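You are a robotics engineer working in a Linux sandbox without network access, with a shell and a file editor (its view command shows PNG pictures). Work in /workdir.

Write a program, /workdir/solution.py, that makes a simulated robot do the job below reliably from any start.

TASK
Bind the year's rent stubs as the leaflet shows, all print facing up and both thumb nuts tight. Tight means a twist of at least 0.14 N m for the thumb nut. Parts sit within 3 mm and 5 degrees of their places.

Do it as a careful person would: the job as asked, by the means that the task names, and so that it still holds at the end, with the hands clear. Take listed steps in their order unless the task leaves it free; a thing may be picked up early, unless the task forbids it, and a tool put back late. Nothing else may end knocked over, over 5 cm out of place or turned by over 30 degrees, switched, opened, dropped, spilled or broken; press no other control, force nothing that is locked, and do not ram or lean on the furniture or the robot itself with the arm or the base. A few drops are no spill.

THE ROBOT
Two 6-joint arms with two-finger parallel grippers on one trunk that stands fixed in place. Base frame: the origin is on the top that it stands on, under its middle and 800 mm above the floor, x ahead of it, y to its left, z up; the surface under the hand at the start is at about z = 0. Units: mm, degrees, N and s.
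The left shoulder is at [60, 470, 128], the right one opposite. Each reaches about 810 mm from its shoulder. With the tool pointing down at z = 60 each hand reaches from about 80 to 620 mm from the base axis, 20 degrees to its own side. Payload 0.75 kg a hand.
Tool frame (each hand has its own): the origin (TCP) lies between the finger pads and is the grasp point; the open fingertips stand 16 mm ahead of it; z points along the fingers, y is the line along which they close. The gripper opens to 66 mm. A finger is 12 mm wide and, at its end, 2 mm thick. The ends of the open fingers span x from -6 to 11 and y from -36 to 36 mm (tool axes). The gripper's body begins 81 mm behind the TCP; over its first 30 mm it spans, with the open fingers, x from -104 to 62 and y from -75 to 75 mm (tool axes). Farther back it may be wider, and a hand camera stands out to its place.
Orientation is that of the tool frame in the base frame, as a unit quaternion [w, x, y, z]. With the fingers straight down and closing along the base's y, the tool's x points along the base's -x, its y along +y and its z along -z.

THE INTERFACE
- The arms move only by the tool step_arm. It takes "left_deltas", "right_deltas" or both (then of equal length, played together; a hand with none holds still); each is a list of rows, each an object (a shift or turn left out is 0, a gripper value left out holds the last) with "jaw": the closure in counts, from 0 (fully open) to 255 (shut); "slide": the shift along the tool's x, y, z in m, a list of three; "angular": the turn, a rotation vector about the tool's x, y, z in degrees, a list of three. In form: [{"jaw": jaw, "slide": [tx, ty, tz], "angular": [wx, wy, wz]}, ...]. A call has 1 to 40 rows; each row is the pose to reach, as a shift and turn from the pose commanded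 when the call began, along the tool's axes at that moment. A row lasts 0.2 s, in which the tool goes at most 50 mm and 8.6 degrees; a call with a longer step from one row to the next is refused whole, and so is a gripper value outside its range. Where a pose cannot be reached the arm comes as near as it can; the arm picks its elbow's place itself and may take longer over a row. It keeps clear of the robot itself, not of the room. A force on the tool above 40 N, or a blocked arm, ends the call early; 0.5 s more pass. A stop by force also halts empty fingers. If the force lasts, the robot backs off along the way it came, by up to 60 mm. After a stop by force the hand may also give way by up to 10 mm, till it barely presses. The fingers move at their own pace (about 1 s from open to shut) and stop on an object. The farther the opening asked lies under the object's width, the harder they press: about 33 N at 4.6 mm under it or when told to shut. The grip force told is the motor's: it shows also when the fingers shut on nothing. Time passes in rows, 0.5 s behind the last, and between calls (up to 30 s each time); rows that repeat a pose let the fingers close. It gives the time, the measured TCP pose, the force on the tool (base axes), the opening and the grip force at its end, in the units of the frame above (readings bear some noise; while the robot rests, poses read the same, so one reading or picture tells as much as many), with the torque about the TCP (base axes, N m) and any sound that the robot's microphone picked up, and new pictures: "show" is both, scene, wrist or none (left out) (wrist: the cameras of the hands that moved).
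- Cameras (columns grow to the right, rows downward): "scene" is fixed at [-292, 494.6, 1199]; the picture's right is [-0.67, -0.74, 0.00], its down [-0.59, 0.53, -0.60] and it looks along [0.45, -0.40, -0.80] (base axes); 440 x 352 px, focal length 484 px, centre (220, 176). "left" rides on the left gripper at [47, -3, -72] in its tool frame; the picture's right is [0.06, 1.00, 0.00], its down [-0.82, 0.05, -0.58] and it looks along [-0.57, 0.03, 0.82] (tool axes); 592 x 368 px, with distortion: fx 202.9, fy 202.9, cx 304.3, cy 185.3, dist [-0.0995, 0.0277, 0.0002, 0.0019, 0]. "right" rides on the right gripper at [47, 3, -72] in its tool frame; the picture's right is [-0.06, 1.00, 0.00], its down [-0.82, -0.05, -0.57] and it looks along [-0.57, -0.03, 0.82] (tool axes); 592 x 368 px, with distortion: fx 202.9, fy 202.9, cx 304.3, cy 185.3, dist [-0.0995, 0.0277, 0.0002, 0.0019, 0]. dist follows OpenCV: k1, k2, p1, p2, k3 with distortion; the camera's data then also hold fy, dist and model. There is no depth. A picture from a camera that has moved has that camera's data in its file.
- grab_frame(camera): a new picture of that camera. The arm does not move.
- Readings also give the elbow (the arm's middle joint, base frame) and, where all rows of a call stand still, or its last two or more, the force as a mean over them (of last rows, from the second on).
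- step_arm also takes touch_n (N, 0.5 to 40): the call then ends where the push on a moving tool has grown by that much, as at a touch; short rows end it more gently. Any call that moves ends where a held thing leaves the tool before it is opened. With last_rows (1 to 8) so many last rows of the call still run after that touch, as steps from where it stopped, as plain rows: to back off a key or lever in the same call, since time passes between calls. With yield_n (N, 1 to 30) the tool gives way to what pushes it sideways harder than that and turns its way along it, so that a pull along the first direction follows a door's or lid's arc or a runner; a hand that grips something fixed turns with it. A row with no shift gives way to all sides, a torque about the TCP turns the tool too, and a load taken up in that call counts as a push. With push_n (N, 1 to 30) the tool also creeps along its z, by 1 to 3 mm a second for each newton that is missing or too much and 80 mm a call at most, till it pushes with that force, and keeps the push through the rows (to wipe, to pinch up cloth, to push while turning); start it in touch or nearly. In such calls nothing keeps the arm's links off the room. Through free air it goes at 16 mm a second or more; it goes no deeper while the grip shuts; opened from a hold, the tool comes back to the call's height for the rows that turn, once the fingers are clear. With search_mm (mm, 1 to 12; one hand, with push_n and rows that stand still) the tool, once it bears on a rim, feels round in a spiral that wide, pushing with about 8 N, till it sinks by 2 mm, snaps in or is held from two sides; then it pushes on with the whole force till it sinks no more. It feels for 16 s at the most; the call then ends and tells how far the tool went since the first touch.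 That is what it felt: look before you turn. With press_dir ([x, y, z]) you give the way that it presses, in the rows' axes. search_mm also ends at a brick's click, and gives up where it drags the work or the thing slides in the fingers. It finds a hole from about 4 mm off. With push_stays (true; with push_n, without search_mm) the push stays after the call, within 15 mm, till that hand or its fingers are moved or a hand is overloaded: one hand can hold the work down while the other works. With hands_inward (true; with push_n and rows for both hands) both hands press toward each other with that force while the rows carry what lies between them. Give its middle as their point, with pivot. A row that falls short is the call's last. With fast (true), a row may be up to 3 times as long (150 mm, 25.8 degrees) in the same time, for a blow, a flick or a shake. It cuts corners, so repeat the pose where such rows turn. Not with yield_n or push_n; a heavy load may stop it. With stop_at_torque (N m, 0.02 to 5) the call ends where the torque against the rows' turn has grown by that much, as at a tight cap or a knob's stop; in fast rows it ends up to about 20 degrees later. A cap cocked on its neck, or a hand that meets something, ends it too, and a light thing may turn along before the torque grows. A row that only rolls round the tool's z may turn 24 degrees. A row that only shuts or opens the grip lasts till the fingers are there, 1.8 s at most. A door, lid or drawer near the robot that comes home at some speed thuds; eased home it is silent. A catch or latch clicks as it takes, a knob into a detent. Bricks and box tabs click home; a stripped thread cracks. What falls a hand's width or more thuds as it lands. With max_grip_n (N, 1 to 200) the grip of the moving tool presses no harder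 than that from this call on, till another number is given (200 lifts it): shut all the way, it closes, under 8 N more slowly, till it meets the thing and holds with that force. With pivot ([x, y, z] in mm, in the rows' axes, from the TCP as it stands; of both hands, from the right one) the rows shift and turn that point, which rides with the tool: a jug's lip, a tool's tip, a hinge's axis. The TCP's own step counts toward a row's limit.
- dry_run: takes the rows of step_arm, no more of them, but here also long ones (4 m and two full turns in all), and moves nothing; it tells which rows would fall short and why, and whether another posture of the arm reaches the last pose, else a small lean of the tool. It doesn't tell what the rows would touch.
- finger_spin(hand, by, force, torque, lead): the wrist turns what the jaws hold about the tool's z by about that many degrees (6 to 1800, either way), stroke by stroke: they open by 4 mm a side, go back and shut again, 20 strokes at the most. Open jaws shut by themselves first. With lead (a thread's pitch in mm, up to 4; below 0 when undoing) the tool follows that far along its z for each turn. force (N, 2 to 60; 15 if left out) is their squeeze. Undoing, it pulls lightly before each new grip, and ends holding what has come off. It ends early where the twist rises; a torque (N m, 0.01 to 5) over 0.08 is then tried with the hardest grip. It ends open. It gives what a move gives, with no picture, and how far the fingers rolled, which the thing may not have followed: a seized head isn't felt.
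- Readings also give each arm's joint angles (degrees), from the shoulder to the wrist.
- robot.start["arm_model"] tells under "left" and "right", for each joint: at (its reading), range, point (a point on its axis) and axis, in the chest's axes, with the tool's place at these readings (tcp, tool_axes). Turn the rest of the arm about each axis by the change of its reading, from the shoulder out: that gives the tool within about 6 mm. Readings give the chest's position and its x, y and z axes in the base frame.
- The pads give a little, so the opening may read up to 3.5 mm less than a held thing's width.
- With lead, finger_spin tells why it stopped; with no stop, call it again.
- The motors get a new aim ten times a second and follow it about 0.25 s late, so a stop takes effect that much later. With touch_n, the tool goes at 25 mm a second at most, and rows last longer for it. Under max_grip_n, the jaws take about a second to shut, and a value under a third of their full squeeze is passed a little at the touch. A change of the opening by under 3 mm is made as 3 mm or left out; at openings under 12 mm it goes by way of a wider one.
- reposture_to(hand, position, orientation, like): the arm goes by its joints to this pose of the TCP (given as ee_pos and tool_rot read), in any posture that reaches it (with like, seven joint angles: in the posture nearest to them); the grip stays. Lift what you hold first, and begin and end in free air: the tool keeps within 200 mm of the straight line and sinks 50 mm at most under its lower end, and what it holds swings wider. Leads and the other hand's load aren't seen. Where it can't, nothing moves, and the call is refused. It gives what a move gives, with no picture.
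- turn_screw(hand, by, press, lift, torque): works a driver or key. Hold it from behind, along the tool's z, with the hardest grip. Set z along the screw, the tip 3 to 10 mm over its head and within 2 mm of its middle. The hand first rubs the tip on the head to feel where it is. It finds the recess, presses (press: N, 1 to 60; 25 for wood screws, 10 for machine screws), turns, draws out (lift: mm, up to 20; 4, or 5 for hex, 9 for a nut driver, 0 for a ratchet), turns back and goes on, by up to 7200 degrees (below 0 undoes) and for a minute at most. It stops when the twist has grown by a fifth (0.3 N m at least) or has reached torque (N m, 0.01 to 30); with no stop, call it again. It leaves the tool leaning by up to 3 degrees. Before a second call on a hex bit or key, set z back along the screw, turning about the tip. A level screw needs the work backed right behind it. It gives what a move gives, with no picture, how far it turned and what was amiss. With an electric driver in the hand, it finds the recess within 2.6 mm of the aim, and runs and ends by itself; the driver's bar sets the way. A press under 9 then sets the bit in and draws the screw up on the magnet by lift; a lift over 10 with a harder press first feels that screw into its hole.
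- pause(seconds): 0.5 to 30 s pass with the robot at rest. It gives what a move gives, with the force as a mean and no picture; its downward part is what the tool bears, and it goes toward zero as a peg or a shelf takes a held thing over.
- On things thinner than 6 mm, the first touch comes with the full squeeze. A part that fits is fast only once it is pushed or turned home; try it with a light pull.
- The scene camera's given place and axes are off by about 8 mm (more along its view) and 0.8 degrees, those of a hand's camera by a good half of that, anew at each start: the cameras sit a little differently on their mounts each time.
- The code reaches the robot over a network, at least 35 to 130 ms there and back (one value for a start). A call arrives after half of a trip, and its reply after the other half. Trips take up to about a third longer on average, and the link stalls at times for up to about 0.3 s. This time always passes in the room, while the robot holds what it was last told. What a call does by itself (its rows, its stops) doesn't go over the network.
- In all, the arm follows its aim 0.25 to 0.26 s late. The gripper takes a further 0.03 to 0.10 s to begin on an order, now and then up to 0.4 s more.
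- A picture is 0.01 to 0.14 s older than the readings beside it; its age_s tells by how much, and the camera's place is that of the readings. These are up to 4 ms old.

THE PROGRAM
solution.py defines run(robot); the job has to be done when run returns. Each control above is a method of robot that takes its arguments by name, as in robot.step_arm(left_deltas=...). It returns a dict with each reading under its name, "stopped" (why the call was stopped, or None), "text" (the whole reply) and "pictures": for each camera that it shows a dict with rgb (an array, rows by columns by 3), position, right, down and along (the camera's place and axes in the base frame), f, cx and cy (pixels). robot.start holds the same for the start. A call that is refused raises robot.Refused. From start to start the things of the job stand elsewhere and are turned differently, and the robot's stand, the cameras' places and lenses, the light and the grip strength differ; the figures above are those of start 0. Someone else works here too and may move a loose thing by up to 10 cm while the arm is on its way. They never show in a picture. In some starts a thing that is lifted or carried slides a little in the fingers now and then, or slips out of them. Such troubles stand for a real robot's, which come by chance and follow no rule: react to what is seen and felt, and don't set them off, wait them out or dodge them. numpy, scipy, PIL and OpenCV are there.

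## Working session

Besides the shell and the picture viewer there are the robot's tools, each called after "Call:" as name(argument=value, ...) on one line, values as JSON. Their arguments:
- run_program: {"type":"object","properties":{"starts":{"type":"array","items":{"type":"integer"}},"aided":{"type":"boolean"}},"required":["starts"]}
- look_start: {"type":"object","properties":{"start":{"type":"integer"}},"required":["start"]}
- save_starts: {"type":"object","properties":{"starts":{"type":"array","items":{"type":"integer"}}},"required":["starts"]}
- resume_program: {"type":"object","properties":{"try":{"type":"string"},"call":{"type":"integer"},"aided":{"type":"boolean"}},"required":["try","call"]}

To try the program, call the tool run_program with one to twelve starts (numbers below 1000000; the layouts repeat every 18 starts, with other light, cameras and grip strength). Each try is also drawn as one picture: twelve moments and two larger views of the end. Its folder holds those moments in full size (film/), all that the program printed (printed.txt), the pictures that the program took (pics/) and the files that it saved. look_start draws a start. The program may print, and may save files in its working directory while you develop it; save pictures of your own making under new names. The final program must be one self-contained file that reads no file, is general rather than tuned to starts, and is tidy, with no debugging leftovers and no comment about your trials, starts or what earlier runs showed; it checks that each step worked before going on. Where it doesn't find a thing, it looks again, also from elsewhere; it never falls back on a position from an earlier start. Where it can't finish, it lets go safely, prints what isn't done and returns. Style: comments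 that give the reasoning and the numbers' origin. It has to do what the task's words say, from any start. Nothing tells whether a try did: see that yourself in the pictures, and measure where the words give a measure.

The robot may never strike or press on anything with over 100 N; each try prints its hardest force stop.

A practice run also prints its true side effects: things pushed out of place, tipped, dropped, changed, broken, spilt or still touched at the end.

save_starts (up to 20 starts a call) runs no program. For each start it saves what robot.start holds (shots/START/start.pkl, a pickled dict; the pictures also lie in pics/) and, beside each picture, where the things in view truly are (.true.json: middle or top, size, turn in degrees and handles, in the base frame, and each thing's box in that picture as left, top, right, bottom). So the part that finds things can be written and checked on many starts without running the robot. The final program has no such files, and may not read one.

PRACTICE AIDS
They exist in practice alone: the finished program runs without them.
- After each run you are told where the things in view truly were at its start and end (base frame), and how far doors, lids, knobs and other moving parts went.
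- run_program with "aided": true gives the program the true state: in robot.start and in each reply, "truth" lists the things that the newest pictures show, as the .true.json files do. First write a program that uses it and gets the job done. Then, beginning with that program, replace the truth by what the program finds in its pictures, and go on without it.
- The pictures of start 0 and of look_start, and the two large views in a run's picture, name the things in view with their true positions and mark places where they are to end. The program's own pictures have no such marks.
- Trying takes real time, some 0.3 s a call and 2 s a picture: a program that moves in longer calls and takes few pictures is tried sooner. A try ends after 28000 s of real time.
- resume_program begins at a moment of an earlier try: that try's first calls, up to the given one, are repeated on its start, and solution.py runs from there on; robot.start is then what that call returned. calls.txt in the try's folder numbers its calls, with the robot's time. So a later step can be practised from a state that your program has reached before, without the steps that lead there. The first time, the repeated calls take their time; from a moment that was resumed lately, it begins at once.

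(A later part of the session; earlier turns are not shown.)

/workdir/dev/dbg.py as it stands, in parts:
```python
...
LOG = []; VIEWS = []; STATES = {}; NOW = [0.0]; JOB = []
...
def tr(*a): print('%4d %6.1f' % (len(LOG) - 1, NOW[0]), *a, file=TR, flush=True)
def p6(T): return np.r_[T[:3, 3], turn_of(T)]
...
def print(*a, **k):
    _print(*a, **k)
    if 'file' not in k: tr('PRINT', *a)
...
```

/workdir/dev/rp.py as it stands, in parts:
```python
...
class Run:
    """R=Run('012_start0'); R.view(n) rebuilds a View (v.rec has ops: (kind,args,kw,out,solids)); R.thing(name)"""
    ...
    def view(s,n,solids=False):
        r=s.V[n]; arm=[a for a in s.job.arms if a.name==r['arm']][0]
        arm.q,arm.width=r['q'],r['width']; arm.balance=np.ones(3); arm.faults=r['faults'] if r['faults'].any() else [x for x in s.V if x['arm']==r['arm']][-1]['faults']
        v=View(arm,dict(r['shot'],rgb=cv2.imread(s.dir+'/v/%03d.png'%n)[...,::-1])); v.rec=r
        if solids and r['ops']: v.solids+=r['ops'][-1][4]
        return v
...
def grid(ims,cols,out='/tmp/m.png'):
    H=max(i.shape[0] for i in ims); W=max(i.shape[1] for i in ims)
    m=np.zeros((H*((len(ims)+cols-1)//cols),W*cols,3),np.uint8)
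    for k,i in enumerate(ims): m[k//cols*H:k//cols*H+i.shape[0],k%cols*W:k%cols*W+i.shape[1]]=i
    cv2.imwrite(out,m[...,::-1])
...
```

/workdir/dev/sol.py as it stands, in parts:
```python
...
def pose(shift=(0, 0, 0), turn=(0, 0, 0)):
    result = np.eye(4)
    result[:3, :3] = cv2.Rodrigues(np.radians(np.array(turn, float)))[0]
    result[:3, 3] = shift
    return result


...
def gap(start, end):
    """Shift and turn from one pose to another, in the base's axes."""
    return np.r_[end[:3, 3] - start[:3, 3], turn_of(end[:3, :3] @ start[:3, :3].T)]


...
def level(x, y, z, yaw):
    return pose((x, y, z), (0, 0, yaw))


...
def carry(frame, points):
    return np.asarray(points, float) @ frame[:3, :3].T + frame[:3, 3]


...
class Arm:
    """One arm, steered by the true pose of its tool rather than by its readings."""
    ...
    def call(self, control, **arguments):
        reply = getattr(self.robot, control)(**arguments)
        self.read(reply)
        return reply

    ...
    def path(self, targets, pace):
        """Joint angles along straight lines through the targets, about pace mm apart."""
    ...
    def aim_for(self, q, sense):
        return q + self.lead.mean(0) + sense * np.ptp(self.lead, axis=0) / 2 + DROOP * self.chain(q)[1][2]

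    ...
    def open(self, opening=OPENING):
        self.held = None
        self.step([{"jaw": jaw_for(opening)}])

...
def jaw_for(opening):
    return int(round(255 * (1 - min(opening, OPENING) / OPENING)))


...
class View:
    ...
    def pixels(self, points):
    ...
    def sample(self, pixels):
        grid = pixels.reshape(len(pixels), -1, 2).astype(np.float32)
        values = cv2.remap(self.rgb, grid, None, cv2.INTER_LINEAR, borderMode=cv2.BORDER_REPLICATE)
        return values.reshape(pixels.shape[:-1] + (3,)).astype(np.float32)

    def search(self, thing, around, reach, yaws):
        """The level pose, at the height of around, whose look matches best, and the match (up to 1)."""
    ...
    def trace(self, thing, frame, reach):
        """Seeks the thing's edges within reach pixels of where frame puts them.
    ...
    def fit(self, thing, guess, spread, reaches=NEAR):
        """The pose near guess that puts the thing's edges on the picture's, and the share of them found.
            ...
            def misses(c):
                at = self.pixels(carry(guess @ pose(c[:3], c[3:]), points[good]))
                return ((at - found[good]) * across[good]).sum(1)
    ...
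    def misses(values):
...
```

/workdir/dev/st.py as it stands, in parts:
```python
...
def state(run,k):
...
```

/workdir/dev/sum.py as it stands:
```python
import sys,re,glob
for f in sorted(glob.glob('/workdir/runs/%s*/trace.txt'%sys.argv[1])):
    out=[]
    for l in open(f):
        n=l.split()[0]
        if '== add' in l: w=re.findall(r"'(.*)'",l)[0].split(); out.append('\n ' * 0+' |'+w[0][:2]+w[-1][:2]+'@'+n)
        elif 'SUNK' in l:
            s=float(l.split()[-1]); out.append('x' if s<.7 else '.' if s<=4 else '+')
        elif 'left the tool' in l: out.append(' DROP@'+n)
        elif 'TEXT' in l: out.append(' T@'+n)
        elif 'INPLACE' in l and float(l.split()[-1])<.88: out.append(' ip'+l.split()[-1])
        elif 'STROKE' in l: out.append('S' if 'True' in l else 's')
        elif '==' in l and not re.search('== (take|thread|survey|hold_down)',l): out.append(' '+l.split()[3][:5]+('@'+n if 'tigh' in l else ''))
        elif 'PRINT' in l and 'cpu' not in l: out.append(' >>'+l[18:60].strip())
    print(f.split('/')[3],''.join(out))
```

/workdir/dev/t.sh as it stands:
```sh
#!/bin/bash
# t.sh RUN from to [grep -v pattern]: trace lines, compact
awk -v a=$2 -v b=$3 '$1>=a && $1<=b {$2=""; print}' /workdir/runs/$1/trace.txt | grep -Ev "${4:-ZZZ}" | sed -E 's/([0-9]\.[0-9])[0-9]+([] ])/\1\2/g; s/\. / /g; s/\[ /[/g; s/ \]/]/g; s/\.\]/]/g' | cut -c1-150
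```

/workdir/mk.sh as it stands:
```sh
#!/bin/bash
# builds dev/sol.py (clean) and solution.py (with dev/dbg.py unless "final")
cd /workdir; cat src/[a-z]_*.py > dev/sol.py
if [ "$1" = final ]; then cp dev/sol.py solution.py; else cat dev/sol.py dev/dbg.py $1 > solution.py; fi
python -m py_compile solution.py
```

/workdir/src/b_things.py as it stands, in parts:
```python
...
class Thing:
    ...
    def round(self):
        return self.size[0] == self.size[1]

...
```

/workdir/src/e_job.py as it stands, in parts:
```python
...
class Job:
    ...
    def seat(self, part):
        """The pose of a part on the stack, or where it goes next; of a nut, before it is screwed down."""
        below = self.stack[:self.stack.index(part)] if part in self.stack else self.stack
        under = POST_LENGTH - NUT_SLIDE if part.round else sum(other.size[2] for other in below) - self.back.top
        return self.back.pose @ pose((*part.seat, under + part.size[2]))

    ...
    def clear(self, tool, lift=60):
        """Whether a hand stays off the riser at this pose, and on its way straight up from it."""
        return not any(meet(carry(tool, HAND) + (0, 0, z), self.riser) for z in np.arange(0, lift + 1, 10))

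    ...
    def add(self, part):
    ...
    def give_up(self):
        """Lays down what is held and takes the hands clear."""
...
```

View /tmp/m.png

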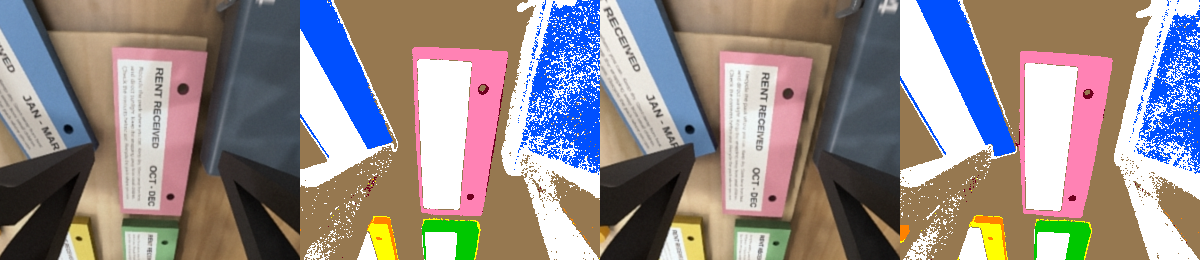

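```bash
cd /workdir && cat > dev/tw.py <<'E'
import glob,re,sys,numpy as np,cv2
fs=sorted(glob.glob('/workdir/runs/%s*/trace.txt'%sys.argv[1])); cur=[]
for f in fs:
    seqs=[];ang=0;last=None
    for l in open(f):
        if '== tighten' in l:
            k=0 if 'right' in l else 1
            if len(seqs)<=k: seqs.append([])
            again=bool(seqs[k]); ang=seqs[k][-1][0] if again else 0
        m=re.search(r'roll (\S+) -> (\S+) twist (\S+) push (\S+) w (\S+)',l)
        if m:
            a,q,t,p,w=map(float,m.groups())
            if w<30: ang+=abs(q-last); seqs[k].append((ang,t,again))
            last=q
    for k,s in enumerate(seqs):
        s=np.array(s)
        if len(s)>12: s[:,1]-=s[:12,1].mean(); cur.append((f.split('/')[3][4:]+'RL'[k],s))
W,H=300,170; im=np.full((H*((len(cur)+3)//4),W*4,3),255,np.uint8)
for i,(n,s) in enumerate(cur):
    o=np.array([i%4*W,i//4*H]); P=lambda a,t:tuple((o+((a-1600)*.28+5,H-25-t*350)).astype(int).tolist())
    for t in (0,.14): cv2.line(im,P(1600,t),P(2600,t),(190,190,190))
    for a in range(1600,2601,200): cv2.line(im,P(a,-.02),P(a,.35),(225,225,225))
    for a,t,g in s:
        if a>1600: cv2.circle(im,P(a,t),2,(0,0,255) if g else (0,0,0),-1)
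    cv2.putText(im,n+' %d'%s[-1,0],P(1610,.33),0,.45,(0,0,0))
cv2.imwrite('/tmp/m.png',im)
E
python dev/tw.py 031
```

```text
(no output)
```

View /tmp/m.png

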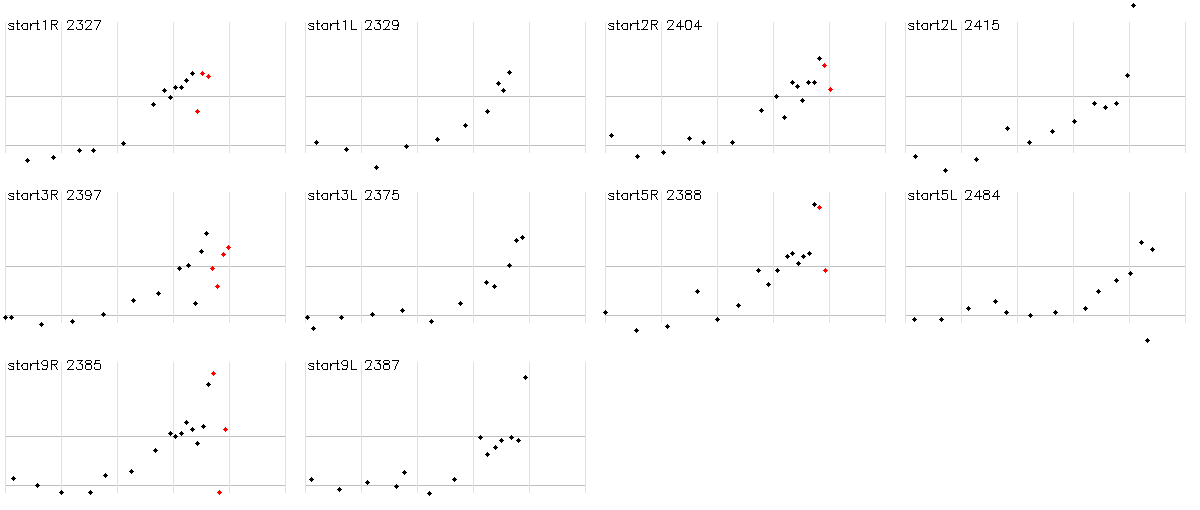

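```bash
cd /workdir
cat > dev/x2.py <<'E'
# induced drops
import random
_RNG = random.Random(); _DUE = {}; _DONE = set()
_oldregard = Job.regard
def _regard(job, arm):
    if arm.held.name not in _DONE and arm.held.name not in _DUE: _DUE[arm.held.name] = _RNG.uniform(0.15, 1.0)
    return _oldregard(job, arm)
Job.regard = _regard
_oldstep = Arm.step
def _step(arm, rows, **o):
    if arm.held and arm.held.name in _DUE and len(rows) > 5:
        name = arm.held.name; k = max(1, int(_DUE.pop(name) * len(rows)) - 1); _DONE.add(name)
        rows = [dict(r) for r in (rows + [rows[-1]] * 2)[:k + 2]]; rows[k]['jaw'] = jaw_for(arm.held.size[1] + 6)
        tr('INDUCED left the tool', name, k)
        origin = arm._origin
        arm.call("step_arm", **{arm.name + "_deltas": rows})
        arm.aim, arm.aim_known = arm.aim_for(arm.q, 0), False
        raise Dropped
    return _oldstep(arm, rows, **o)
Arm.step = _step; Arm._origin = None
_oldadd = Job.add
def _add(job, part):
    t0 = len(LOG)
    try: _oldadd(job, part)
    except Stuck as e:
        print('FAILED', e); job.give_up(); part.pose = None; job.misses.clear()
Job.add = _add
Job.tighten = lambda *a: None
E
./mk.sh dev/x2.py
```

```text
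(no output)
```

Call:
run_program(starts=[7,8,10,11], aided=true)

```text
start 7: the program ran to its end; ended at 1355 s after 886 calls; force stops 0; side effects: none; picture: runs/032_start7/film.png
truly, at the start (base frame, mm): binder back middle [273.0, -45.0, 37.0], turned 150.0 degrees; stub block middle [388.0, 295.0, 14.0], turned -90.0 degrees; divider middle [367.0, -361.0, 16.0], turned -90.0 degrees; stub block middle [305.0, 159.0, 14.0], turned -90.0 degrees; divider middle [284.0, -225.0, 16.0], turned -90.0 degrees; stub block middle [388.0, 159.0, 14.0], turned -90.0 degrees; divider middle [367.0, -225.0, 16.0], turned -90.0 degrees; stub block middle [305.0, 295.0, 14.0], turned -90.0 degrees; divider middle [284.0, -361.0, 16.0], turned -90.0 degrees; binder cover middle [201.0, -220.0, 17.0], turned -90.0 degrees; clamp bar middle [222.0, 295.0, 17.0], turned -90.0 degrees; thumb nut middle [222.0, 195.0, 15.0], turned -90.0 degrees; thumb nut middle [222.0, 140.0, 15.0], turned -90.0 degrees; divider board middle [284.0, -290.0, 8.0], turned -90.0 degrees; postage label printer print button middle [571.0, -386.0, 97.0], slid to -0.0 (shut 0.0, open 2.0); stub board middle [305.0, 225.0, 8.0], turned -90.0 degrees
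truly, at the end (base frame, mm): binder back middle [190.0, -35.0, 37.0], turned -81.0 degrees; stub block middle [190.0, -35.0, 12.0], turned -82.0 degrees; divider middle [191.0, -39.0, 18.0], turned -81.0 degrees; stub block middle [190.0, -34.0, 24.0], turned -81.0 degrees; divider middle [191.0, -39.0, 30.0], turned -81.0 degrees; stub block middle [190.0, -34.0, 37.0], turned -81.0 degrees; divider middle [190.0, -39.0, 43.0], turned -82.0 degrees; stub block middle [189.0, -34.0, 49.0], turned -81.0 degrees; divider middle [191.0, -39.0, 55.0], turned -81.0 degrees; binder cover middle [191.0, -35.0, 58.0], turned -81.0 degrees; clamp bar middle [204.0, -32.0, 61.0], turned -81.0 degrees; thumb nut middle [211.0, -72.0, 75.0], turned -81.0 degrees; thumb nut middle [207.0, 39.0, 16.0], turned 57.0 degrees; divider board middle [284.0, -291.0, 8.0], turned -90.0 degrees; stub board middle [305.0, 225.0, 8.0], turned -90.0 degrees; top left bench drawer middle [217.0, 332.0, -148.0], slid to 0.0 (shut 0.0, open 450.0)
truly, parts that move: postage label printer print button slides from 0 (shut) to 2 (open) mm: -0 at the start, -0 to -0 on the way, -0 at the end; punch waste drawer slides from 0 (shut) to 120 (open) mm: 0 at the start, 0 to 0 on the way, 0 at the end; top left bench drawer slides from 0 (shut) to 450 (open) mm: 0 at the start, 0 to 0 on the way, 0 at the end; label roll lid turns from 0 (shut) to 100 (open) degrees: -0 at the start, -0 to -0 on the way, -0 at the end
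FAILED the left thumb nut couldn't be picked up
The stubs are bound and both thumb nuts are tight.
cpu 62

start 8: the program ran to its end; ended at 1262 s after 755 calls; force stops 2, the hardest at 44 N; side effects: none; picture: runs/032_start8/film.png
truly, at the start (base frame, mm): binder back middle [232.0, -30.0, 37.0], turned -159.0 degrees; stub block middle [273.0, 318.0, 14.0], turned -76.0 degrees; divider middle [426.0, -304.0, 16.0], turned -68.0 degrees; stub block middle [227.0, 166.0, 14.0], turned -76.0 degrees; divider middle [299.0, -208.0, 16.0], turned -68.0 degrees; stub block middle [307.0, 187.0, 14.0], turned -76.0 degrees; divider middle [376.0, -177.0, 16.0], turned -68.0 degrees; stub block middle [193.0, 298.0, 14.0], turned -76.0 degrees; divider middle [349.0, -335.0, 16.0], turned -68.0 degrees; binder cover middle [220.0, -235.0, 17.0], turned -68.0 degrees; clamp bar middle [112.0, 277.0, 17.0], turned -76.0 degrees; thumb nut middle [137.0, 180.0, 15.0], turned -76.0 degrees; thumb nut middle [151.0, 127.0, 15.0], turned -76.0 degrees; binder leaflet middle [547.0, 85.0, 268.0], turned -74.0 degrees; leaflet riser middle [529.0, 80.0, 68.0], turned -74.0 degrees; divider board middle [323.0, -269.0, 8.0], turned -68.0 degrees
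truly, at the end (base frame, mm): binder back middle [200.0, -39.0, 37.0], turned -71.0 degrees; stub block middle [200.0, -40.0, 12.0], turned -71.0 degrees; divider middle [201.0, -43.0, 18.0], turned -72.0 degrees; stub block middle [200.0, -39.0, 24.0], turned -72.0 degrees; divider middle [201.0, -44.0, 30.0], turned -72.0 degrees; stub block middle [200.0, -40.0, 37.0], turned -72.0 degrees; divider middle [202.0, -44.0, 43.0], turned -72.0 degrees; stub block middle [200.0, -40.0, 49.0], turned -72.0 degrees; divider middle [201.0, -44.0, 55.0], turned -72.0 degrees; binder cover middle [201.0, -39.0, 58.0], turned -71.0 degrees; clamp bar middle [214.0, -35.0, 61.0], turned -72.0 degrees; thumb nut middle [227.0, -72.0, 75.0], turned -51.0 degrees; thumb nut middle [202.0, 4.0, 75.0], turned -95.0 degrees; stub board middle [210.0, 230.0, 8.0], turned -76.0 degrees; divider board middle [325.0, -268.0, 8.0], turned -69.0 degrees; punch waste drawer middle [384.0, 503.0, 12.0], slid to 0.0 (shut 0.0, open 120.0)
truly, parts that move: punch waste drawer slides from 0 (shut) to 120 (open) mm: 0 at the start, 0 to 0 on the way, 0 at the end; postage label printer print button slides from 0 (shut) to 2 (open) mm: -0 at the start, -0 to -0 on the way, -0 at the end
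The stubs are bound and both thumb nuts are tight.
cpu 51

start 10: the program ran to its end; ended at 2601 s after 1505 calls; force stops 0; side effects: none; picture: runs/032_start10/film.png
truly, at the start (base frame, mm): binder back middle [333.0, -50.0, 37.0], turned -88.0 degrees; stub block middle [352.0, 281.0, 14.0], turned -83.0 degrees; divider middle [431.0, -364.0, 16.0], turned -84.0 degrees; stub block middle [285.0, 136.0, 14.0], turned -83.0 degrees; divider middle [335.0, -237.0, 16.0], turned -84.0 degrees; stub block middle [368.0, 146.0, 14.0], turned -83.0 degrees; divider middle [417.0, -229.0, 16.0], turned -84.0 degrees; stub block middle [269.0, 271.0, 14.0], turned -83.0 degrees; divider middle [348.0, -373.0, 16.0], turned -84.0 degrees; binder cover middle [252.0, -241.0, 17.0], turned -84.0 degrees; clamp bar middle [187.0, 261.0, 17.0], turned -83.0 degrees; thumb nut middle [225.0, 173.0, 15.0], turned -113.0 degrees; thumb nut middle [205.0, 107.0, 15.0], turned -83.0 degrees; stub board middle [278.0, 202.0, 8.0], turned -83.0 degrees; binder leaflet middle [616.0, 19.0, 268.0], turned -85.0 degrees; leaflet riser middle [597.0, 18.0, 68.0], turned -85.0 degrees
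truly, at the end (base frame, mm): binder back middle [206.0, -41.0, 37.0], turned -88.0 degrees; stub block middle [206.0, -40.0, 12.0], turned -88.0 degrees; divider middle [205.0, -46.0, 18.0], turned -88.0 degrees; stub block middle [206.0, -40.0, 24.0], turned -87.0 degrees; divider middle [189.0, -36.0, 30.0], turned 92.0 degrees; stub block middle [206.0, -41.0, 37.0], turned -88.0 degrees; divider middle [205.0, -46.0, 43.0], turned -88.0 degrees; stub block middle [205.0, -42.0, 49.0], turned -88.0 degrees; divider middle [205.0, -45.0, 55.0], turned -88.0 degrees; binder cover middle [207.0, -41.0, 58.0], turned -88.0 degrees; clamp bar middle [221.0, -41.0, 61.0], turned -89.0 degrees; thumb nut middle [220.0, 0.0, 75.0], turned -112.0 degrees; thumb nut middle [222.0, -80.0, 75.0], turned -67.0 degrees; stub board middle [278.0, 202.0, 8.0], turned -83.0 degrees; divider board middle [341.0, -302.0, 8.0], turned -84.0 degrees; punch waste drawer middle [486.0, 450.0, 12.0], slid to 0.0 (shut 0.0, open 120.0)
truly, parts that move: punch lever turns from 0 (shut) to 60 (open) degrees: -0 at the start, -0 to -0 on the way, -0 at the end; postage label printer print button slides from 0 (shut) to 2 (open) mm: -0 at the start, -0 to -0 on the way, -0 at the end; punch waste drawer slides from 0 (shut) to 120 (open) mm: 0 at the start, 0 to 0 on the way, 0 at the end
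The stubs are bound and both thumb nuts are tight.
cpu 209

start 11: the program ran to its end; ended at 1357 s after 792 calls; force stops 2, the hardest at 49 N; side effects: none; picture: runs/032_start11/film.png
truly, at the start (base frame, mm): binder back middle [244.0, 16.0, 37.0], turned 150.0 degrees; stub block middle [366.0, 348.0, 14.0], turned -88.0 degrees; divider middle [414.0, -285.0, 16.0], turned -78.0 degrees; stub block middle [287.0, 209.0, 14.0], turned -88.0 degrees; divider middle [305.0, -169.0, 16.0], turned -78.0 degrees; stub block middle [370.0, 212.0, 14.0], turned -88.0 degrees; divider middle [386.0, -152.0, 16.0], turned -78.0 degrees; stub block middle [283.0, 345.0, 14.0], turned -88.0 degrees; divider middle [332.0, -302.0, 16.0], turned -78.0 degrees; binder cover middle [223.0, -181.0, 17.0], turned -78.0 degrees; clamp bar middle [200.0, 343.0, 17.0], turned -88.0 degrees; thumb nut middle [203.0, 243.0, 15.0], turned -88.0 degrees; thumb nut middle [220.0, 181.0, 15.0], turned -40.0 degrees; stub board middle [285.0, 275.0, 8.0], turned -88.0 degrees; binder leaflet middle [606.0, 39.0, 268.0], turned -87.0 degrees; divider board middle [318.0, -233.0, 8.0], turned -78.0 degrees
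truly, at the end (base frame, mm): binder back middle [207.0, 11.0, 37.0], turned -83.0 degrees; stub block middle [207.0, 12.0, 12.0], turned -83.0 degrees; divider middle [208.0, 7.0, 18.0], turned -83.0 degrees; stub block middle [207.0, 12.0, 24.0], turned -84.0 degrees; divider middle [208.0, 8.0, 30.0], turned -84.0 degrees; stub block middle [207.0, 12.0, 37.0], turned -83.0 degrees; divider middle [208.0, 7.0, 43.0], turned -83.0 degrees; stub block middle [207.0, 11.0, 49.0], turned -83.0 degrees; divider middle [208.0, 7.0, 55.0], turned -83.0 degrees; binder cover middle [207.0, 11.0, 58.0], turned -83.0 degrees; clamp bar middle [222.0, 13.0, 61.0], turned -83.0 degrees; thumb nut middle [224.0, 218.0, 18.0], turned -83.0 degrees; thumb nut middle [227.0, -26.0, 75.0], turned -16.0 degrees; stub board middle [287.0, 275.0, 8.0], turned -88.0 degrees; divider board middle [314.0, -253.0, 8.0], turned -75.0 degrees; receipt pad middle [257.0, -539.0, 3.0], turned -85.0 degrees
truly, parts that move: postage label printer print button slides from 0 (shut) to 2 (open) mm: -0 at the start, -0 to -0 on the way, -0 at the end; punch waste drawer slides from 0 (shut) to 120 (open) mm: 0 at the start, 0 to 0 on the way, 0 at the end
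FAILED the left thumb nut couldn't be picked up
The stubs are bound and both thumb nuts are tight.
cpu 58
```

```bash
cd /workdir; sed -i "s/    print(f.split('\/')\[3\],''.join(out))/    print(f.split('\/')[3],re.sub(r'(.{4,}?)\\\\1{2,}',lambda m:'(%s)*%d'%(m.group(1),len(m.group(0))\/\/len(m.group(1))),''.join(out)))/" dev/sum.py; python dev/sum.py 032;  grep TEXT runs/032*/trace.txt | cut -c9-150
```

```text
032_start10  bring |pibl@75 shift DROP@91 find shift+ |pidi@128 DROP@136 find+ |yebl@163 DROP@171 find+ |yedi@198 DROP@207 findxxxxxxx. DROP@294 |grbl@300 DROP@310 T@311 find+ |grdi@336 DROP@344 find+ |blbl@372 DROP@380 find+ |bldi@407 DROP@415 find.+ |coco@445 DROP@453 find.+ |clba@483 find DROP@493 find.+ |rinu@525 find DROP@535 find+ |lenu@561 find DROP@571( find)*7..( find)*3 put_b( find)*11 put_b( find)*4x( find)*6 put_b( find)*8x find find put_b( find)*7x( find)*3 put_b( find)*7x findx find put_b find find.+ >>The stubs are bound and both thumb nuts ar
032_start11  bring |pibl@67 shift DROP@83 T@84 find+ |pidi@110 DROP@118 T@119 find.+ |yebl@145 DROP@153 find+ |yedi@181 DROP@189 find.+ |grbl@219 DROP@227 find. |grdi@252 DROP@260 find shift shift T@284.+ |blbl@312 DROP@322 find shift.+ |bldi@358 DROP@366 find( shift)*6xxxxxx DROP@475 find shift+ |coco@522 DROP@533 find.+ |clba@562 find DROP@574 T@575 find T@589 T@596.+ |rinu@621 find DROP@631 T@632 find.+ |lenu@658( find)*20 >>FAILED the left thumb nut couldn't be pick give_ >>The stubs are bound and both thumb nuts ar
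032_start7  bring |pibl@67 shift DROP@83 T@84 find shift.+ |pidi@119 DROP@127 T@128 find.+ |yebl@156 DROP@164 find.+ |yedi@192 DROP@200 T@201 find shift+ |grbl@237 DROP@245 find.+ |grdi@273 DROP@282 find.+ |blbl@314 DROP@322 T@323 find+ |bldi@347 DROP@355 find.+ |coco@385 DROP@393 find.+ |clba@420 find DROP@430 find.+ |rinu@459 find DROP@469 T@47(0 ip0.)*401 findxx..x..........x put_b find+ |lenu@615 find DROP@625 ip0.01 ip0.0 ip0.01 ip0.01 findxxxxxx..x.+ ip0.73 ip0.49 ip0.17 ip0.39 find.+ ip0.16 ip0 ip0.04 ip0.04( find)*6+( ip0.0)*32 ip0.02 find( shift)*3( push_)*15 find >>FAILED the left thumb nut couldn't be pick give_ >>The stubs are bound and both thumb nuts ar
032_start8  bring |pibl@67 shift T@71 shift T@79 shift DROP@97 T@98 find shift shiftx+ |pidi@146 DROP@157 find+ |yebl@184 DROP@194 find+ |yedi@223 DROP@232 find shift.+ |grbl@270 draw_ shift DROP@291 T@292 findx.+ |grdi@326 DROP@335 find( shift)*4 push_x.+ |blbl@398 DROP@406 T@407 find.+ |bldi@435 DROP@443 T@444 find( shift)*4.+ |coco@511 DROP@522 T@523 find shift.+ |clba@560 find DROP@578 T@579 findx.......+ |rinu@643 find DROP@653 findxxxx+ |lenu@716 find DROP@726 find.+ >>The stubs are bound and both thumb nuts ar
_start10/trace.txt: 294  621.5 TEXT step_arm stopped in row 7 (right hand): the held thing left the tool; the commanded pose is now the measur
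_start10/trace.txt: 311  649.3 TEXT step_arm heard: thud
_start11/trace.txt:  84  154.2 TEXT step_arm heard: thud
_start11/trace.txt: 119  210.8 TEXT step_arm heard: thud
_start11/trace.txt: 284  489.9 TEXT step_arm right hand out of reach, approached as far as the arm can: row 5 (row 5: the arm would meet the r
_start11/trace.txt: 475  832.1 TEXT step_arm stopped in row 8 (right hand): the held thing left the tool; the commanded pose is now the measur
_start11/trace.txt: 575 1004.8 TEXT step_arm heard: thud
_start11/trace.txt: 589 1026.6 TEXT step_arm stopped in row 5 (left hand): the force on the tool passed its limit at 44 N (the readings are fr
_start11/trace.txt: 596 1036.6 TEXT step_arm stopped in row 5 (left hand): the force on the tool passed its limit at 49 N (the readings are fr
_start11/trace.txt: 632 1088.3 TEXT step_arm heard: thud
_start7/trace.txt:  84  164.3 TEXT step_arm heard: thud
_start7/trace.txt: 128  237.8 TEXT step_arm heard: thud
_start7/trace.txt: 201  350.5 TEXT step_arm heard: thud
_start7/trace.txt: 323  567.6 TEXT step_arm heard: thud
_start7/trace.txt: 470  793.6 TEXT step_arm heard: thud
_start8/trace.txt:  71  141.0 TEXT step_arm stopped in row 8 (left hand): the force on the tool passed its limit at 42 N (the readings are fro
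_start8/trace.txt:  79  152.2 TEXT step_arm stopped in row 4 (left hand): the force on the tool passed its limit at 44 N (the readings are fro
_start8/trace.txt:  98  181.3 TEXT step_arm heard: thud
_start8/trace.txt: 292  518.8 TEXT step_arm heard: thud
_start8/trace.txt: 407  716.3 TEXT step_arm heard: thud
_start8/trace.txt: 444  774.3 TEXT step_arm heard: thud
_start8/trace.txt: 523  909.6 TEXT step_arm heard: thud
_start8/trace.txt: 579 1016.1 TEXT step_arm heard: thud
```

```bash
cd /workdir && sed -i "s/elif 'TEXT' in l: out/elif 'TEXT' in l and 'thud' not in l: out/" dev/sum.py; dev/t.sh 032_start8 69 90 "move.*F \[[^]]*, -?[0-7]\.[0-9]\]"; dev/t.sh 032_start10 207 232 "move"; dev/t.sh 032_start10 292 300 move; python - <<'E'
import sys; sys.path.insert(0,'/workdir/dev')
from rp import *
R=Run('032_start10'); f=lambda c:[n for n,x in enumerate(R.V) if x['call']>=c][0]
grid([Run('032_start8').view(26).rgb[:,120:480]]+[R.view(n).rgb[:,120:480] for n in (f(213),f(219),f(296))],4)
E
```

```text
69  SPOT v26 pink stub block True [277.6 321.0 21.0] yaw -75 tilt [0 -0] share 1.00
69  CHOICE 0 0 0 0.5 2.0 [0 0 0]
69  CHOICE 12 0 0 0.3 1.2 [0 0 0]
69  CHOICE 24 0 0 0.0 0.4 [-10.6 -2.7 0]
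69  CHOICE 38 0 0 0.0 0.3 [-10.6 -2.7 0]
69  == shift ['left', 'pink stub block']
71  TEXT step_arm stopped in row 8 (left hand): the force on the tool passed its limit at 42 N (the readings are from after the stop); the commanded p
75  SPOT v27 pink stub block True [277.6 321.1 20.9] yaw -75 tilt [0 -0] share 1.00
75  CHOICE 0 0 0 0.5 2.0 [0 0 0]
75  CHOICE 12 0 0 0.3 1.3 [0 0 0]
75  CHOICE 24 0 0 0.0 0.5 [-10.6 -2.7 0]
75  == shift ['left', 'pink stub block']
79  TEXT step_arm stopped in row 4 (left hand): the force on the tool passed its limit at 44 N (the readings are from after the stop); the commanded p
83  SPOT v28 pink stub block True [277.6 321.2 20.9] yaw -75 tilt [0 -0] share 1.00
83  CHOICE 0 0 0 0.5 2.0 [0 0 0]
83  CHOICE 12 0 0 0.2 1.3 [0 0 0]
83  CHOICE 24 0 -10 0.1 0.9 [-10.6 -2.7 0]
83  CHOICE 38 0 -10 0.0 0.7 [-10.6 -2.7 0]
83  == shift ['left', 'pink stub block']
87  shut 51.4 21.6
207  v56 fit yellow divider z 48.5 d [-0.0 -0.1 -0.3 0.2 0.2 0.1] share 0.95
207  == thread ['right', 'yellow divider']
207  INDUCED left the tool yellow divider 10
209  == find ['right', 'yellow divider']
213  v57 search yellow divider [145.2 -111.5 96] match 0.58
213  v57 search yellow divider [150 -140.5 -84] match 0.88
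213  == take ['right', 'yellow divider']
215  SPOT v58 yellow divider True [153.0 -142 4.4] yaw 92 tilt [0 -7] share 0.86
217  SPOT v59 yellow divider True [152.6 -141.9 4.6] yaw 92 tilt [-0 -7] share 0.86
217  CHOICE 0 0 0 0.0 0.0 [-0 -0 0]
222  shut 51.2 11.0
224  v60 fit yellow divider z 31.8 d [0.5 0.1 0.1 0.0 -0.4 -0.0] share 0.74
224  == thread ['right', 'yellow divider']
226  v61 fit yellow divider z 100.6 d [0.1 -0.0 0.0 -0.2 0.0 -0.1] share 0.81
226  v61 posts [3.1 0.2 -0.5] [0.4 0.5]
230  v62 fit yellow divider z 76.4 d [0.0 -0.0 0.2 1.0 -0.3 -0] share 0.86
230  SUNK yellow divider -0.1
293  v76 fit yellow divider z 74.7 d [-0.0 0.4 0.9 2.5 -0.1 0.0] share 0.78
293  SUNK yellow divider 1.2
294  TEXT step_arm stopped in row 7 (right hand): the held thing left the tool; the commanded pose is now the measured one
299  INPLACE yellow divider 1.0
300  == add ['green stub block']
300  == take ['left', 'green stub block']
```

View /tmp/m.png

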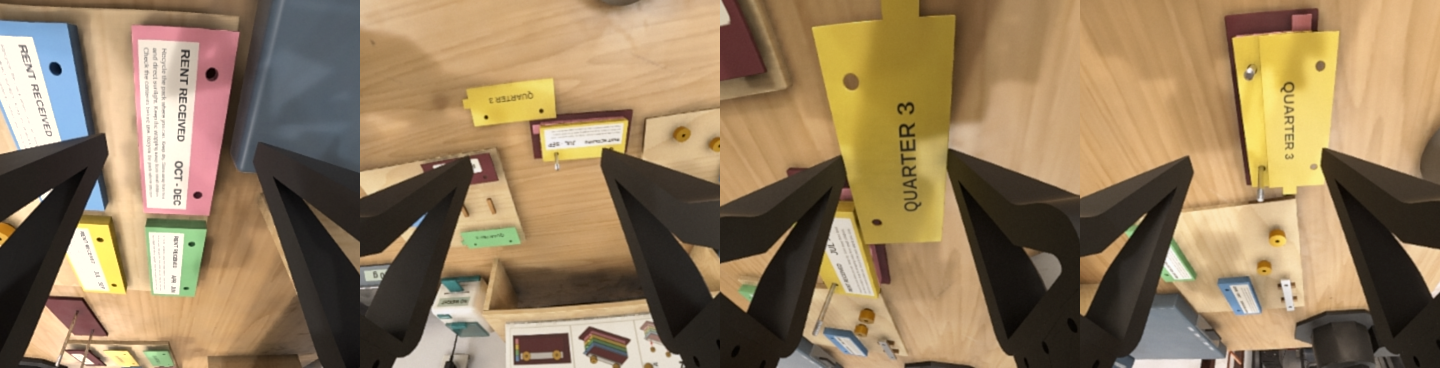

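```bash
cd /workdir && dev/t.sh 032_start8 70 87 "CHOICE|SPOT|TEXT" | cut -c1-110; grep leaflet runs/032_start8/trace.txt; cat > /tmp/h.py <<'E'
import sys; sys.path.insert(0,'/workdir/dev')
from st import *
import glob,re
T={1:(622,68,-90),2:(571,37,-88),3:(603,101,-85),5:(626,46,-92),6:(623,36,-91),9:(621,-12,-94),8:(547,85,-74),10:(616,19,-85),11:(606,39,-87)}
G={1:(396,216,422,-156),2:(369,195,341,-186),3:(362,228,378,-124),5:(384,196,397,-152),6:(391,213,356,-157),9:(422,151,415,-227),8:(307,187,376,-177),10:(368,146,417,-229),11:(370,212,386,-152)}
for run in sorted(glob.glob('runs/03[12]_*')):
    run=run[5:]; s=int(run[9:]); R,job=state(run,1)
    if s in T:
        L=level(T[s][0],T[s][1],0,T[s][2]); o=[(p6(inv(L)@x[3][0])[[0,1,5]].round(),round(x[3][1],2)) for r in R.V for x in r['ops'] if x[1][0]=='leaflet' if x[0]=='search'] if 0 else [(p6(inv(L)@x[3][0])[[0,1,5]].round().tolist(),round(x[3][1],2)) for r in R.V for x in r['ops'] if x[0]=='search' and x[1][0]=='leaflet']
        print(run,o,'frame off',(np.r_[job.parts[4].pose[:2,3],job.parts[5].pose[:2,3]]-G[s]).round())
    out=[]
    for n,r in enumerate(R.V):
        if re.match('confirm|in_place',r['by']):
            k=r['stack']+r['by'].startswith('in_'); job.stack=([job.back]+job.parts)[:k]; t=job.stack[-1]; job.back.pose=r['back']; v=R.view(n)
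            if t.round: continue
            f,sh=v.fit(t,job.seat(t),(3,3,1,1,1,3)); out.append('%.0f/%.0f'%(sh*100,norm(gap(f,job.seat(t))[[0,1,5]])))
    print('   ',*out)
E
python /tmp/h.py
```

```text
71  move l [287 284 42] err [7.6 -4.3 18.7 -1.6 -2.9 0.8] F [-0.8, -0.6, 1.4] w 62.0 STOPPED
72  move l [295 280 120] err [-0.3 -0.5 -1.1 0.0 0.1 -0.3] F [-0.4, -1.9, -3.7] w 62.0
74  move l [276 329 75] err [0.0 0.2 -1.7 0.1 0.3 -0.2] F [0.9, -0.6, 1.7] w 65.9
75  == shift ['left', 'pink stub block']
77  move l [284 298 42] err [0.4 -0.3 -1.5 -0.0 0.1 -0.0] F [1.0, 0.3, 3.5] w 62.0
78  move l [284 298 42] err [0.1 0.0 -1.3 0.1 0.0 -0.2] F [5.6, -3.8, -3.2] w 62.2
79  move l [284 298 29] err [2.1 0.0 10.7 -0.1 -0.8 0.6] F [-0.4, 1.1, 0.5] w 62.0 STOPPED
80  move l [286 298 120] err [-1.0 0.1 -1.4 0.2 0.2 -0.1] F [0.8, -0.3, -4.0] w 58.9
82  move l [276 329 74] err [-1.5 0.2 -1.0 0.1 -0.0 -0.3] F [0.8, -0.9, 3.7] w 65.9
83  == shift ['left', 'pink stub block']
85  move l [287 287 42] err [-0.7 0.9 -0.6 0.1 0.1 0.2] F [0.7, 0.3, 2.3] w 62.0
86  move l [287 287 30] err [0.3 0.5 -0.0 0.1 0.1 0.2] F [1.5, 0.4, 3.1] w 62.0
87  shut 51.4 21.6
  48   76.7 v2 search leaflet [472.  48. -73.] match 0.93
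  48   76.7 v12 search leaflet [474.  38. -73.] match 0.81
031_start1 [([-8.0, -86.0, -1.0], 0.9), ([2.0, -86.0, -1.0], 0.89)] frame off [4. 0. 0. 2.]
    39/2 47/5 86/0 98/1 99/1 99/1 89/1 97/1 78/1 89/1
031_start2 [([8.0, -79.0, -0.0], 0.91), ([-26.0, -80.0, -0.0], 0.93)] frame off [6. 6. 8. 9.]
    43/1 45/8 91/0 100/0 100/1 98/1 12/0 13/1 92/1 100/1 69/1 98/0
031_start3 [([7.0, -88.0, 0.0], 0.94), ([15.0, -91.0, 0.0], 0.87)] frame off [ 0.  3. -2.  5.]
    38/1 48/8 93/1 100/1 99/1 98/1 88/2 100/1 71/1 99/1
031_start5 [([11.0, -80.0, -0.0], 0.93), ([7.0, -82.0, -0.0], 0.91)] frame off [9. 0. 6. 3.]
    44/1 46/5 90/1 98/1 99/0 98/0 88/1 100/0 88/0 17/6 9/5 95/2
031_start6 [([19.0, -85.0, 0.0], 0.93), ([6.0, -87.0, 0.0], 0.92)] frame off [ 5. -2. -0.  1.]
    48/1 46/5 94/1 100/1 100/1 99/1 93/1 100/1 71/1 30/9 32/10 30/10 35/10 72/3
031_start9 [([-12.0, -86.0, -0.0], 0.9), ([-12.0, -86.0, -0.0], 0.94)] frame off [2. 4. 3. 6.]
    44/1 45/7 96/1 100/1 98/1 98/0 97/0 100/1 84/1 89/0
032_start10 [([2.0, -84.0, 0.0], 0.92), ([-0.0, -84.0, 0.0], 0.92)] frame off [3. 1. 2. 3.]
    46/3 46/5 93/1 53/1 92/1 98/0 87/1 96/0 93/2 88/1
032_start11 [([-12.0, -90.0, 0.0], 0.94), ([-8.0, -88.0, 0.0], 0.93)] frame off [ 2.  1. -2.  5.]
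    39/1 43/5 94/1 98/1 99/1 98/1 94/1 98/1 81/0 99/0
    36/1 48/4 89/1 99/0 97/1 98/1 91/0 99/0 84/1 100/1
032_start8 [([15.0, -82.0, 1.0], 0.93), ([25.0, -83.0, 1.0], 0.81)] frame off [6. 2. 5. 4.]
    46/0 47/4 99/1 98/1 99/1 98/1 93/1 99/0 80/1 99/2
```

```bash
cd /workdir && cat > /tmp/i.py <<'E'
import sys; sys.path.insert(0,'/workdir/dev')
from st import *
T={1:(622,68,-90),2:(571,37,-88),3:(603,101,-85),5:(626,46,-92),6:(623,36,-91),9:(621,-12,-94),8:(547,85,-74),10:(616,19,-85),11:(606,39,-87)}
ims=[]
for run in ('032_start8','031_start2','031_start6'):
    R=Run(run); s=int(run[9:])
    for n in (2,12):
        v=R.view(n); L=level(T[s][0]+5,T[s][1]+3,135,T[s][2])@pose((0,-89,0))
        x,y=np.meshgrid(np.arange(-320,320),np.arange(70,-90,-1)); im=v.sample(v.pixels(carry(L,np.stack([x,y,0*x],-1)))).astype(np.uint8)
        for a in (-250,-210,210,250): cv2.line(im,(320+a,0),(320+a,12),(0,255,0))
        ims.append(im)
grid(ims+[Run('032_start8').view(n).rgb[:250] for n in (2,12)],2)
E
python /tmp/i.py
```

```text
(no output)
```

View /tmp/m.png

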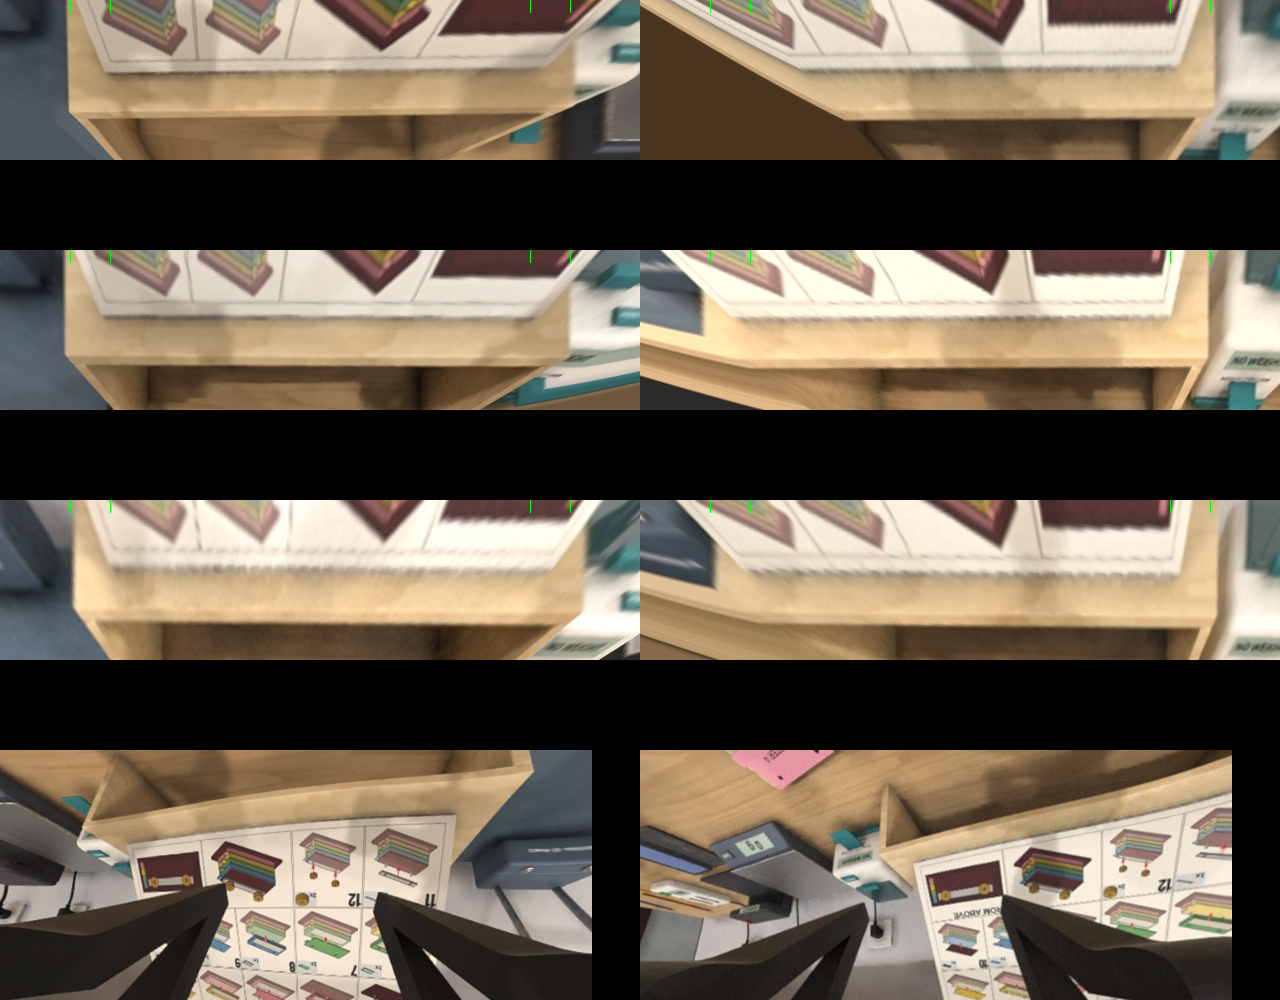

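```bash
cd /workdir && dev/t.sh 032_start10 580 606 "move|CHOICE|==" | cut -c1-90; grep -h "search cover" runs/03[12]*/trace.txt | awk '{print int($NF*10)}' | sort | uniq -c | tr '\n' ' '; dev/t.sh 032_start7 625 850 "move|CHOICE|==|fit|search|INPLACE left thumb nut 0.0" | cut -c1-90 | grep -v "SUNK.* -" | head -24; python - <<'E'
import sys; sys.path.insert(0,'/workdir/dev')
from rp import *
def at(run,c,by=''):
    R=Run(run); n=[n for n,x in enumerate(R.V) if x['call']>=c and by in x['by']][0]; im=R.view(n).rgb[:300,150:450].copy(); cv2.putText(im,f'{run[4:]} v{n} c{R.V[n]["call"]}',(3,295),0,.45,(0,255,0)); return im
grid([at('032_start10',585,'thread'),at('032_start7',626,'confirm'),at('032_start7',640,'thread'),at('032_start7',660,'confirm'),at('032_start7',860,'take'),
 at('032_start11',660,'take'),at('032_start11',583,'take'),at('032_start11',372,'take'),at('032_start11',415,'take'),at('032_start11',440,'engage')],5)
E
```

```text
583  shut 20.8 18.5
585  v147 fit left thumb nut z 52.5 d [0.7 0.3 0 -0.0 -0.0 -0] share 1.00
587  v148 fit left thumb nut z 106.2 d [0.0 0.0 0 -0.0 -0.0 -0] share 0.63
587  v148 search cover [208.1 -38.5 -89.2] match 0.28
587  v148 fit clamp bar z 63.4 d [2.0 -0.3 -0 -0 -0 -0.2] share 0.29
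589  v149 search cover [208.1 -40.5 -90] match 0.50
591  v150 search cover [204 4 96] match 0.33
593  v151 search cover [374 378 114] match 0.32
595  v152 search cover [208 -40 -90] match 0.50
597  v153 search cover [478 328 12] match 0.20
599  v154 search cover [190 -40 90] match 0.43
601  v155 fit left thumb nut z 106.4 d [-0.0 -0 0 -0.0 -0.0 -0] share 0.71
601  v155 search cover [210.1 -38.5 -87] match 0.27
601  v155 fit clamp bar z 63.4 d [2.6 -2.0 -0 0 -0 -2.1] share 0.29
603  v156 search cover [208.1 -40.5 -90] match 0.50
605  v157 search cover [208 2 90] match 0.34
     13 1     120 2     230 3     173 4     100 5       2 6       3 7       3 8 625  INDUCED left the tool left thumb nut 4
637  SPOT v166 left thumb nut True [270.6 9.5 22] yaw -85 tilt [-0 -0] share 1.00
641  shut 19.7 18.6
674  SUNK left thumb nut 0.1
690  SUNK left thumb nut 0.4
700  SUNK left thumb nut 1.6
702  SUNK left thumb nut 3.4
718  SUNK left thumb nut 1.5
720  SUNK left thumb nut 6.0
724  INPLACE left thumb nut 0.73
724  INPLACE left thumb nut 0.49
726  INPLACE left thumb nut 0.17
726  INPLACE left thumb nut 0.39
730  SPOT v191 left thumb nut True [206.2 3.3 77.0] yaw -90 tilt [-0 -0] share 0.74
734  shut 19.7 19.3
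745  SUNK left thumb nut 3.7
747  SUNK left thumb nut 5.2
751  INPLACE left thumb nut 0.16
751  INPLACE left thumb nut 0
759  SPOT v200 left thumb nut False [209.2 -0.5 77.4] yaw -90 tilt [0 0] share 0.39
765  SPOT v203 left thumb nut False [209.2 -0.5 77.4] yaw -90 tilt [0 0] share 0.40
771  SPOT v206 left thumb nut False [209.2 -0.5 77.4] yaw -90 tilt [0 0] share 0.39
777  SPOT v209 left thumb nut False [209.2 -2.5 77.4] yaw -90 tilt [0 0] share 0.46
783  SPOT v212 left thumb nut False [209.2 -0.5 77.4] yaw -90 tilt [0 0] share 0.46Traceback (most recent call last):
  File "<stdin>", line 5, in <module>
  File "<stdin>", line 4, in at
IndexError: list index out of range
```

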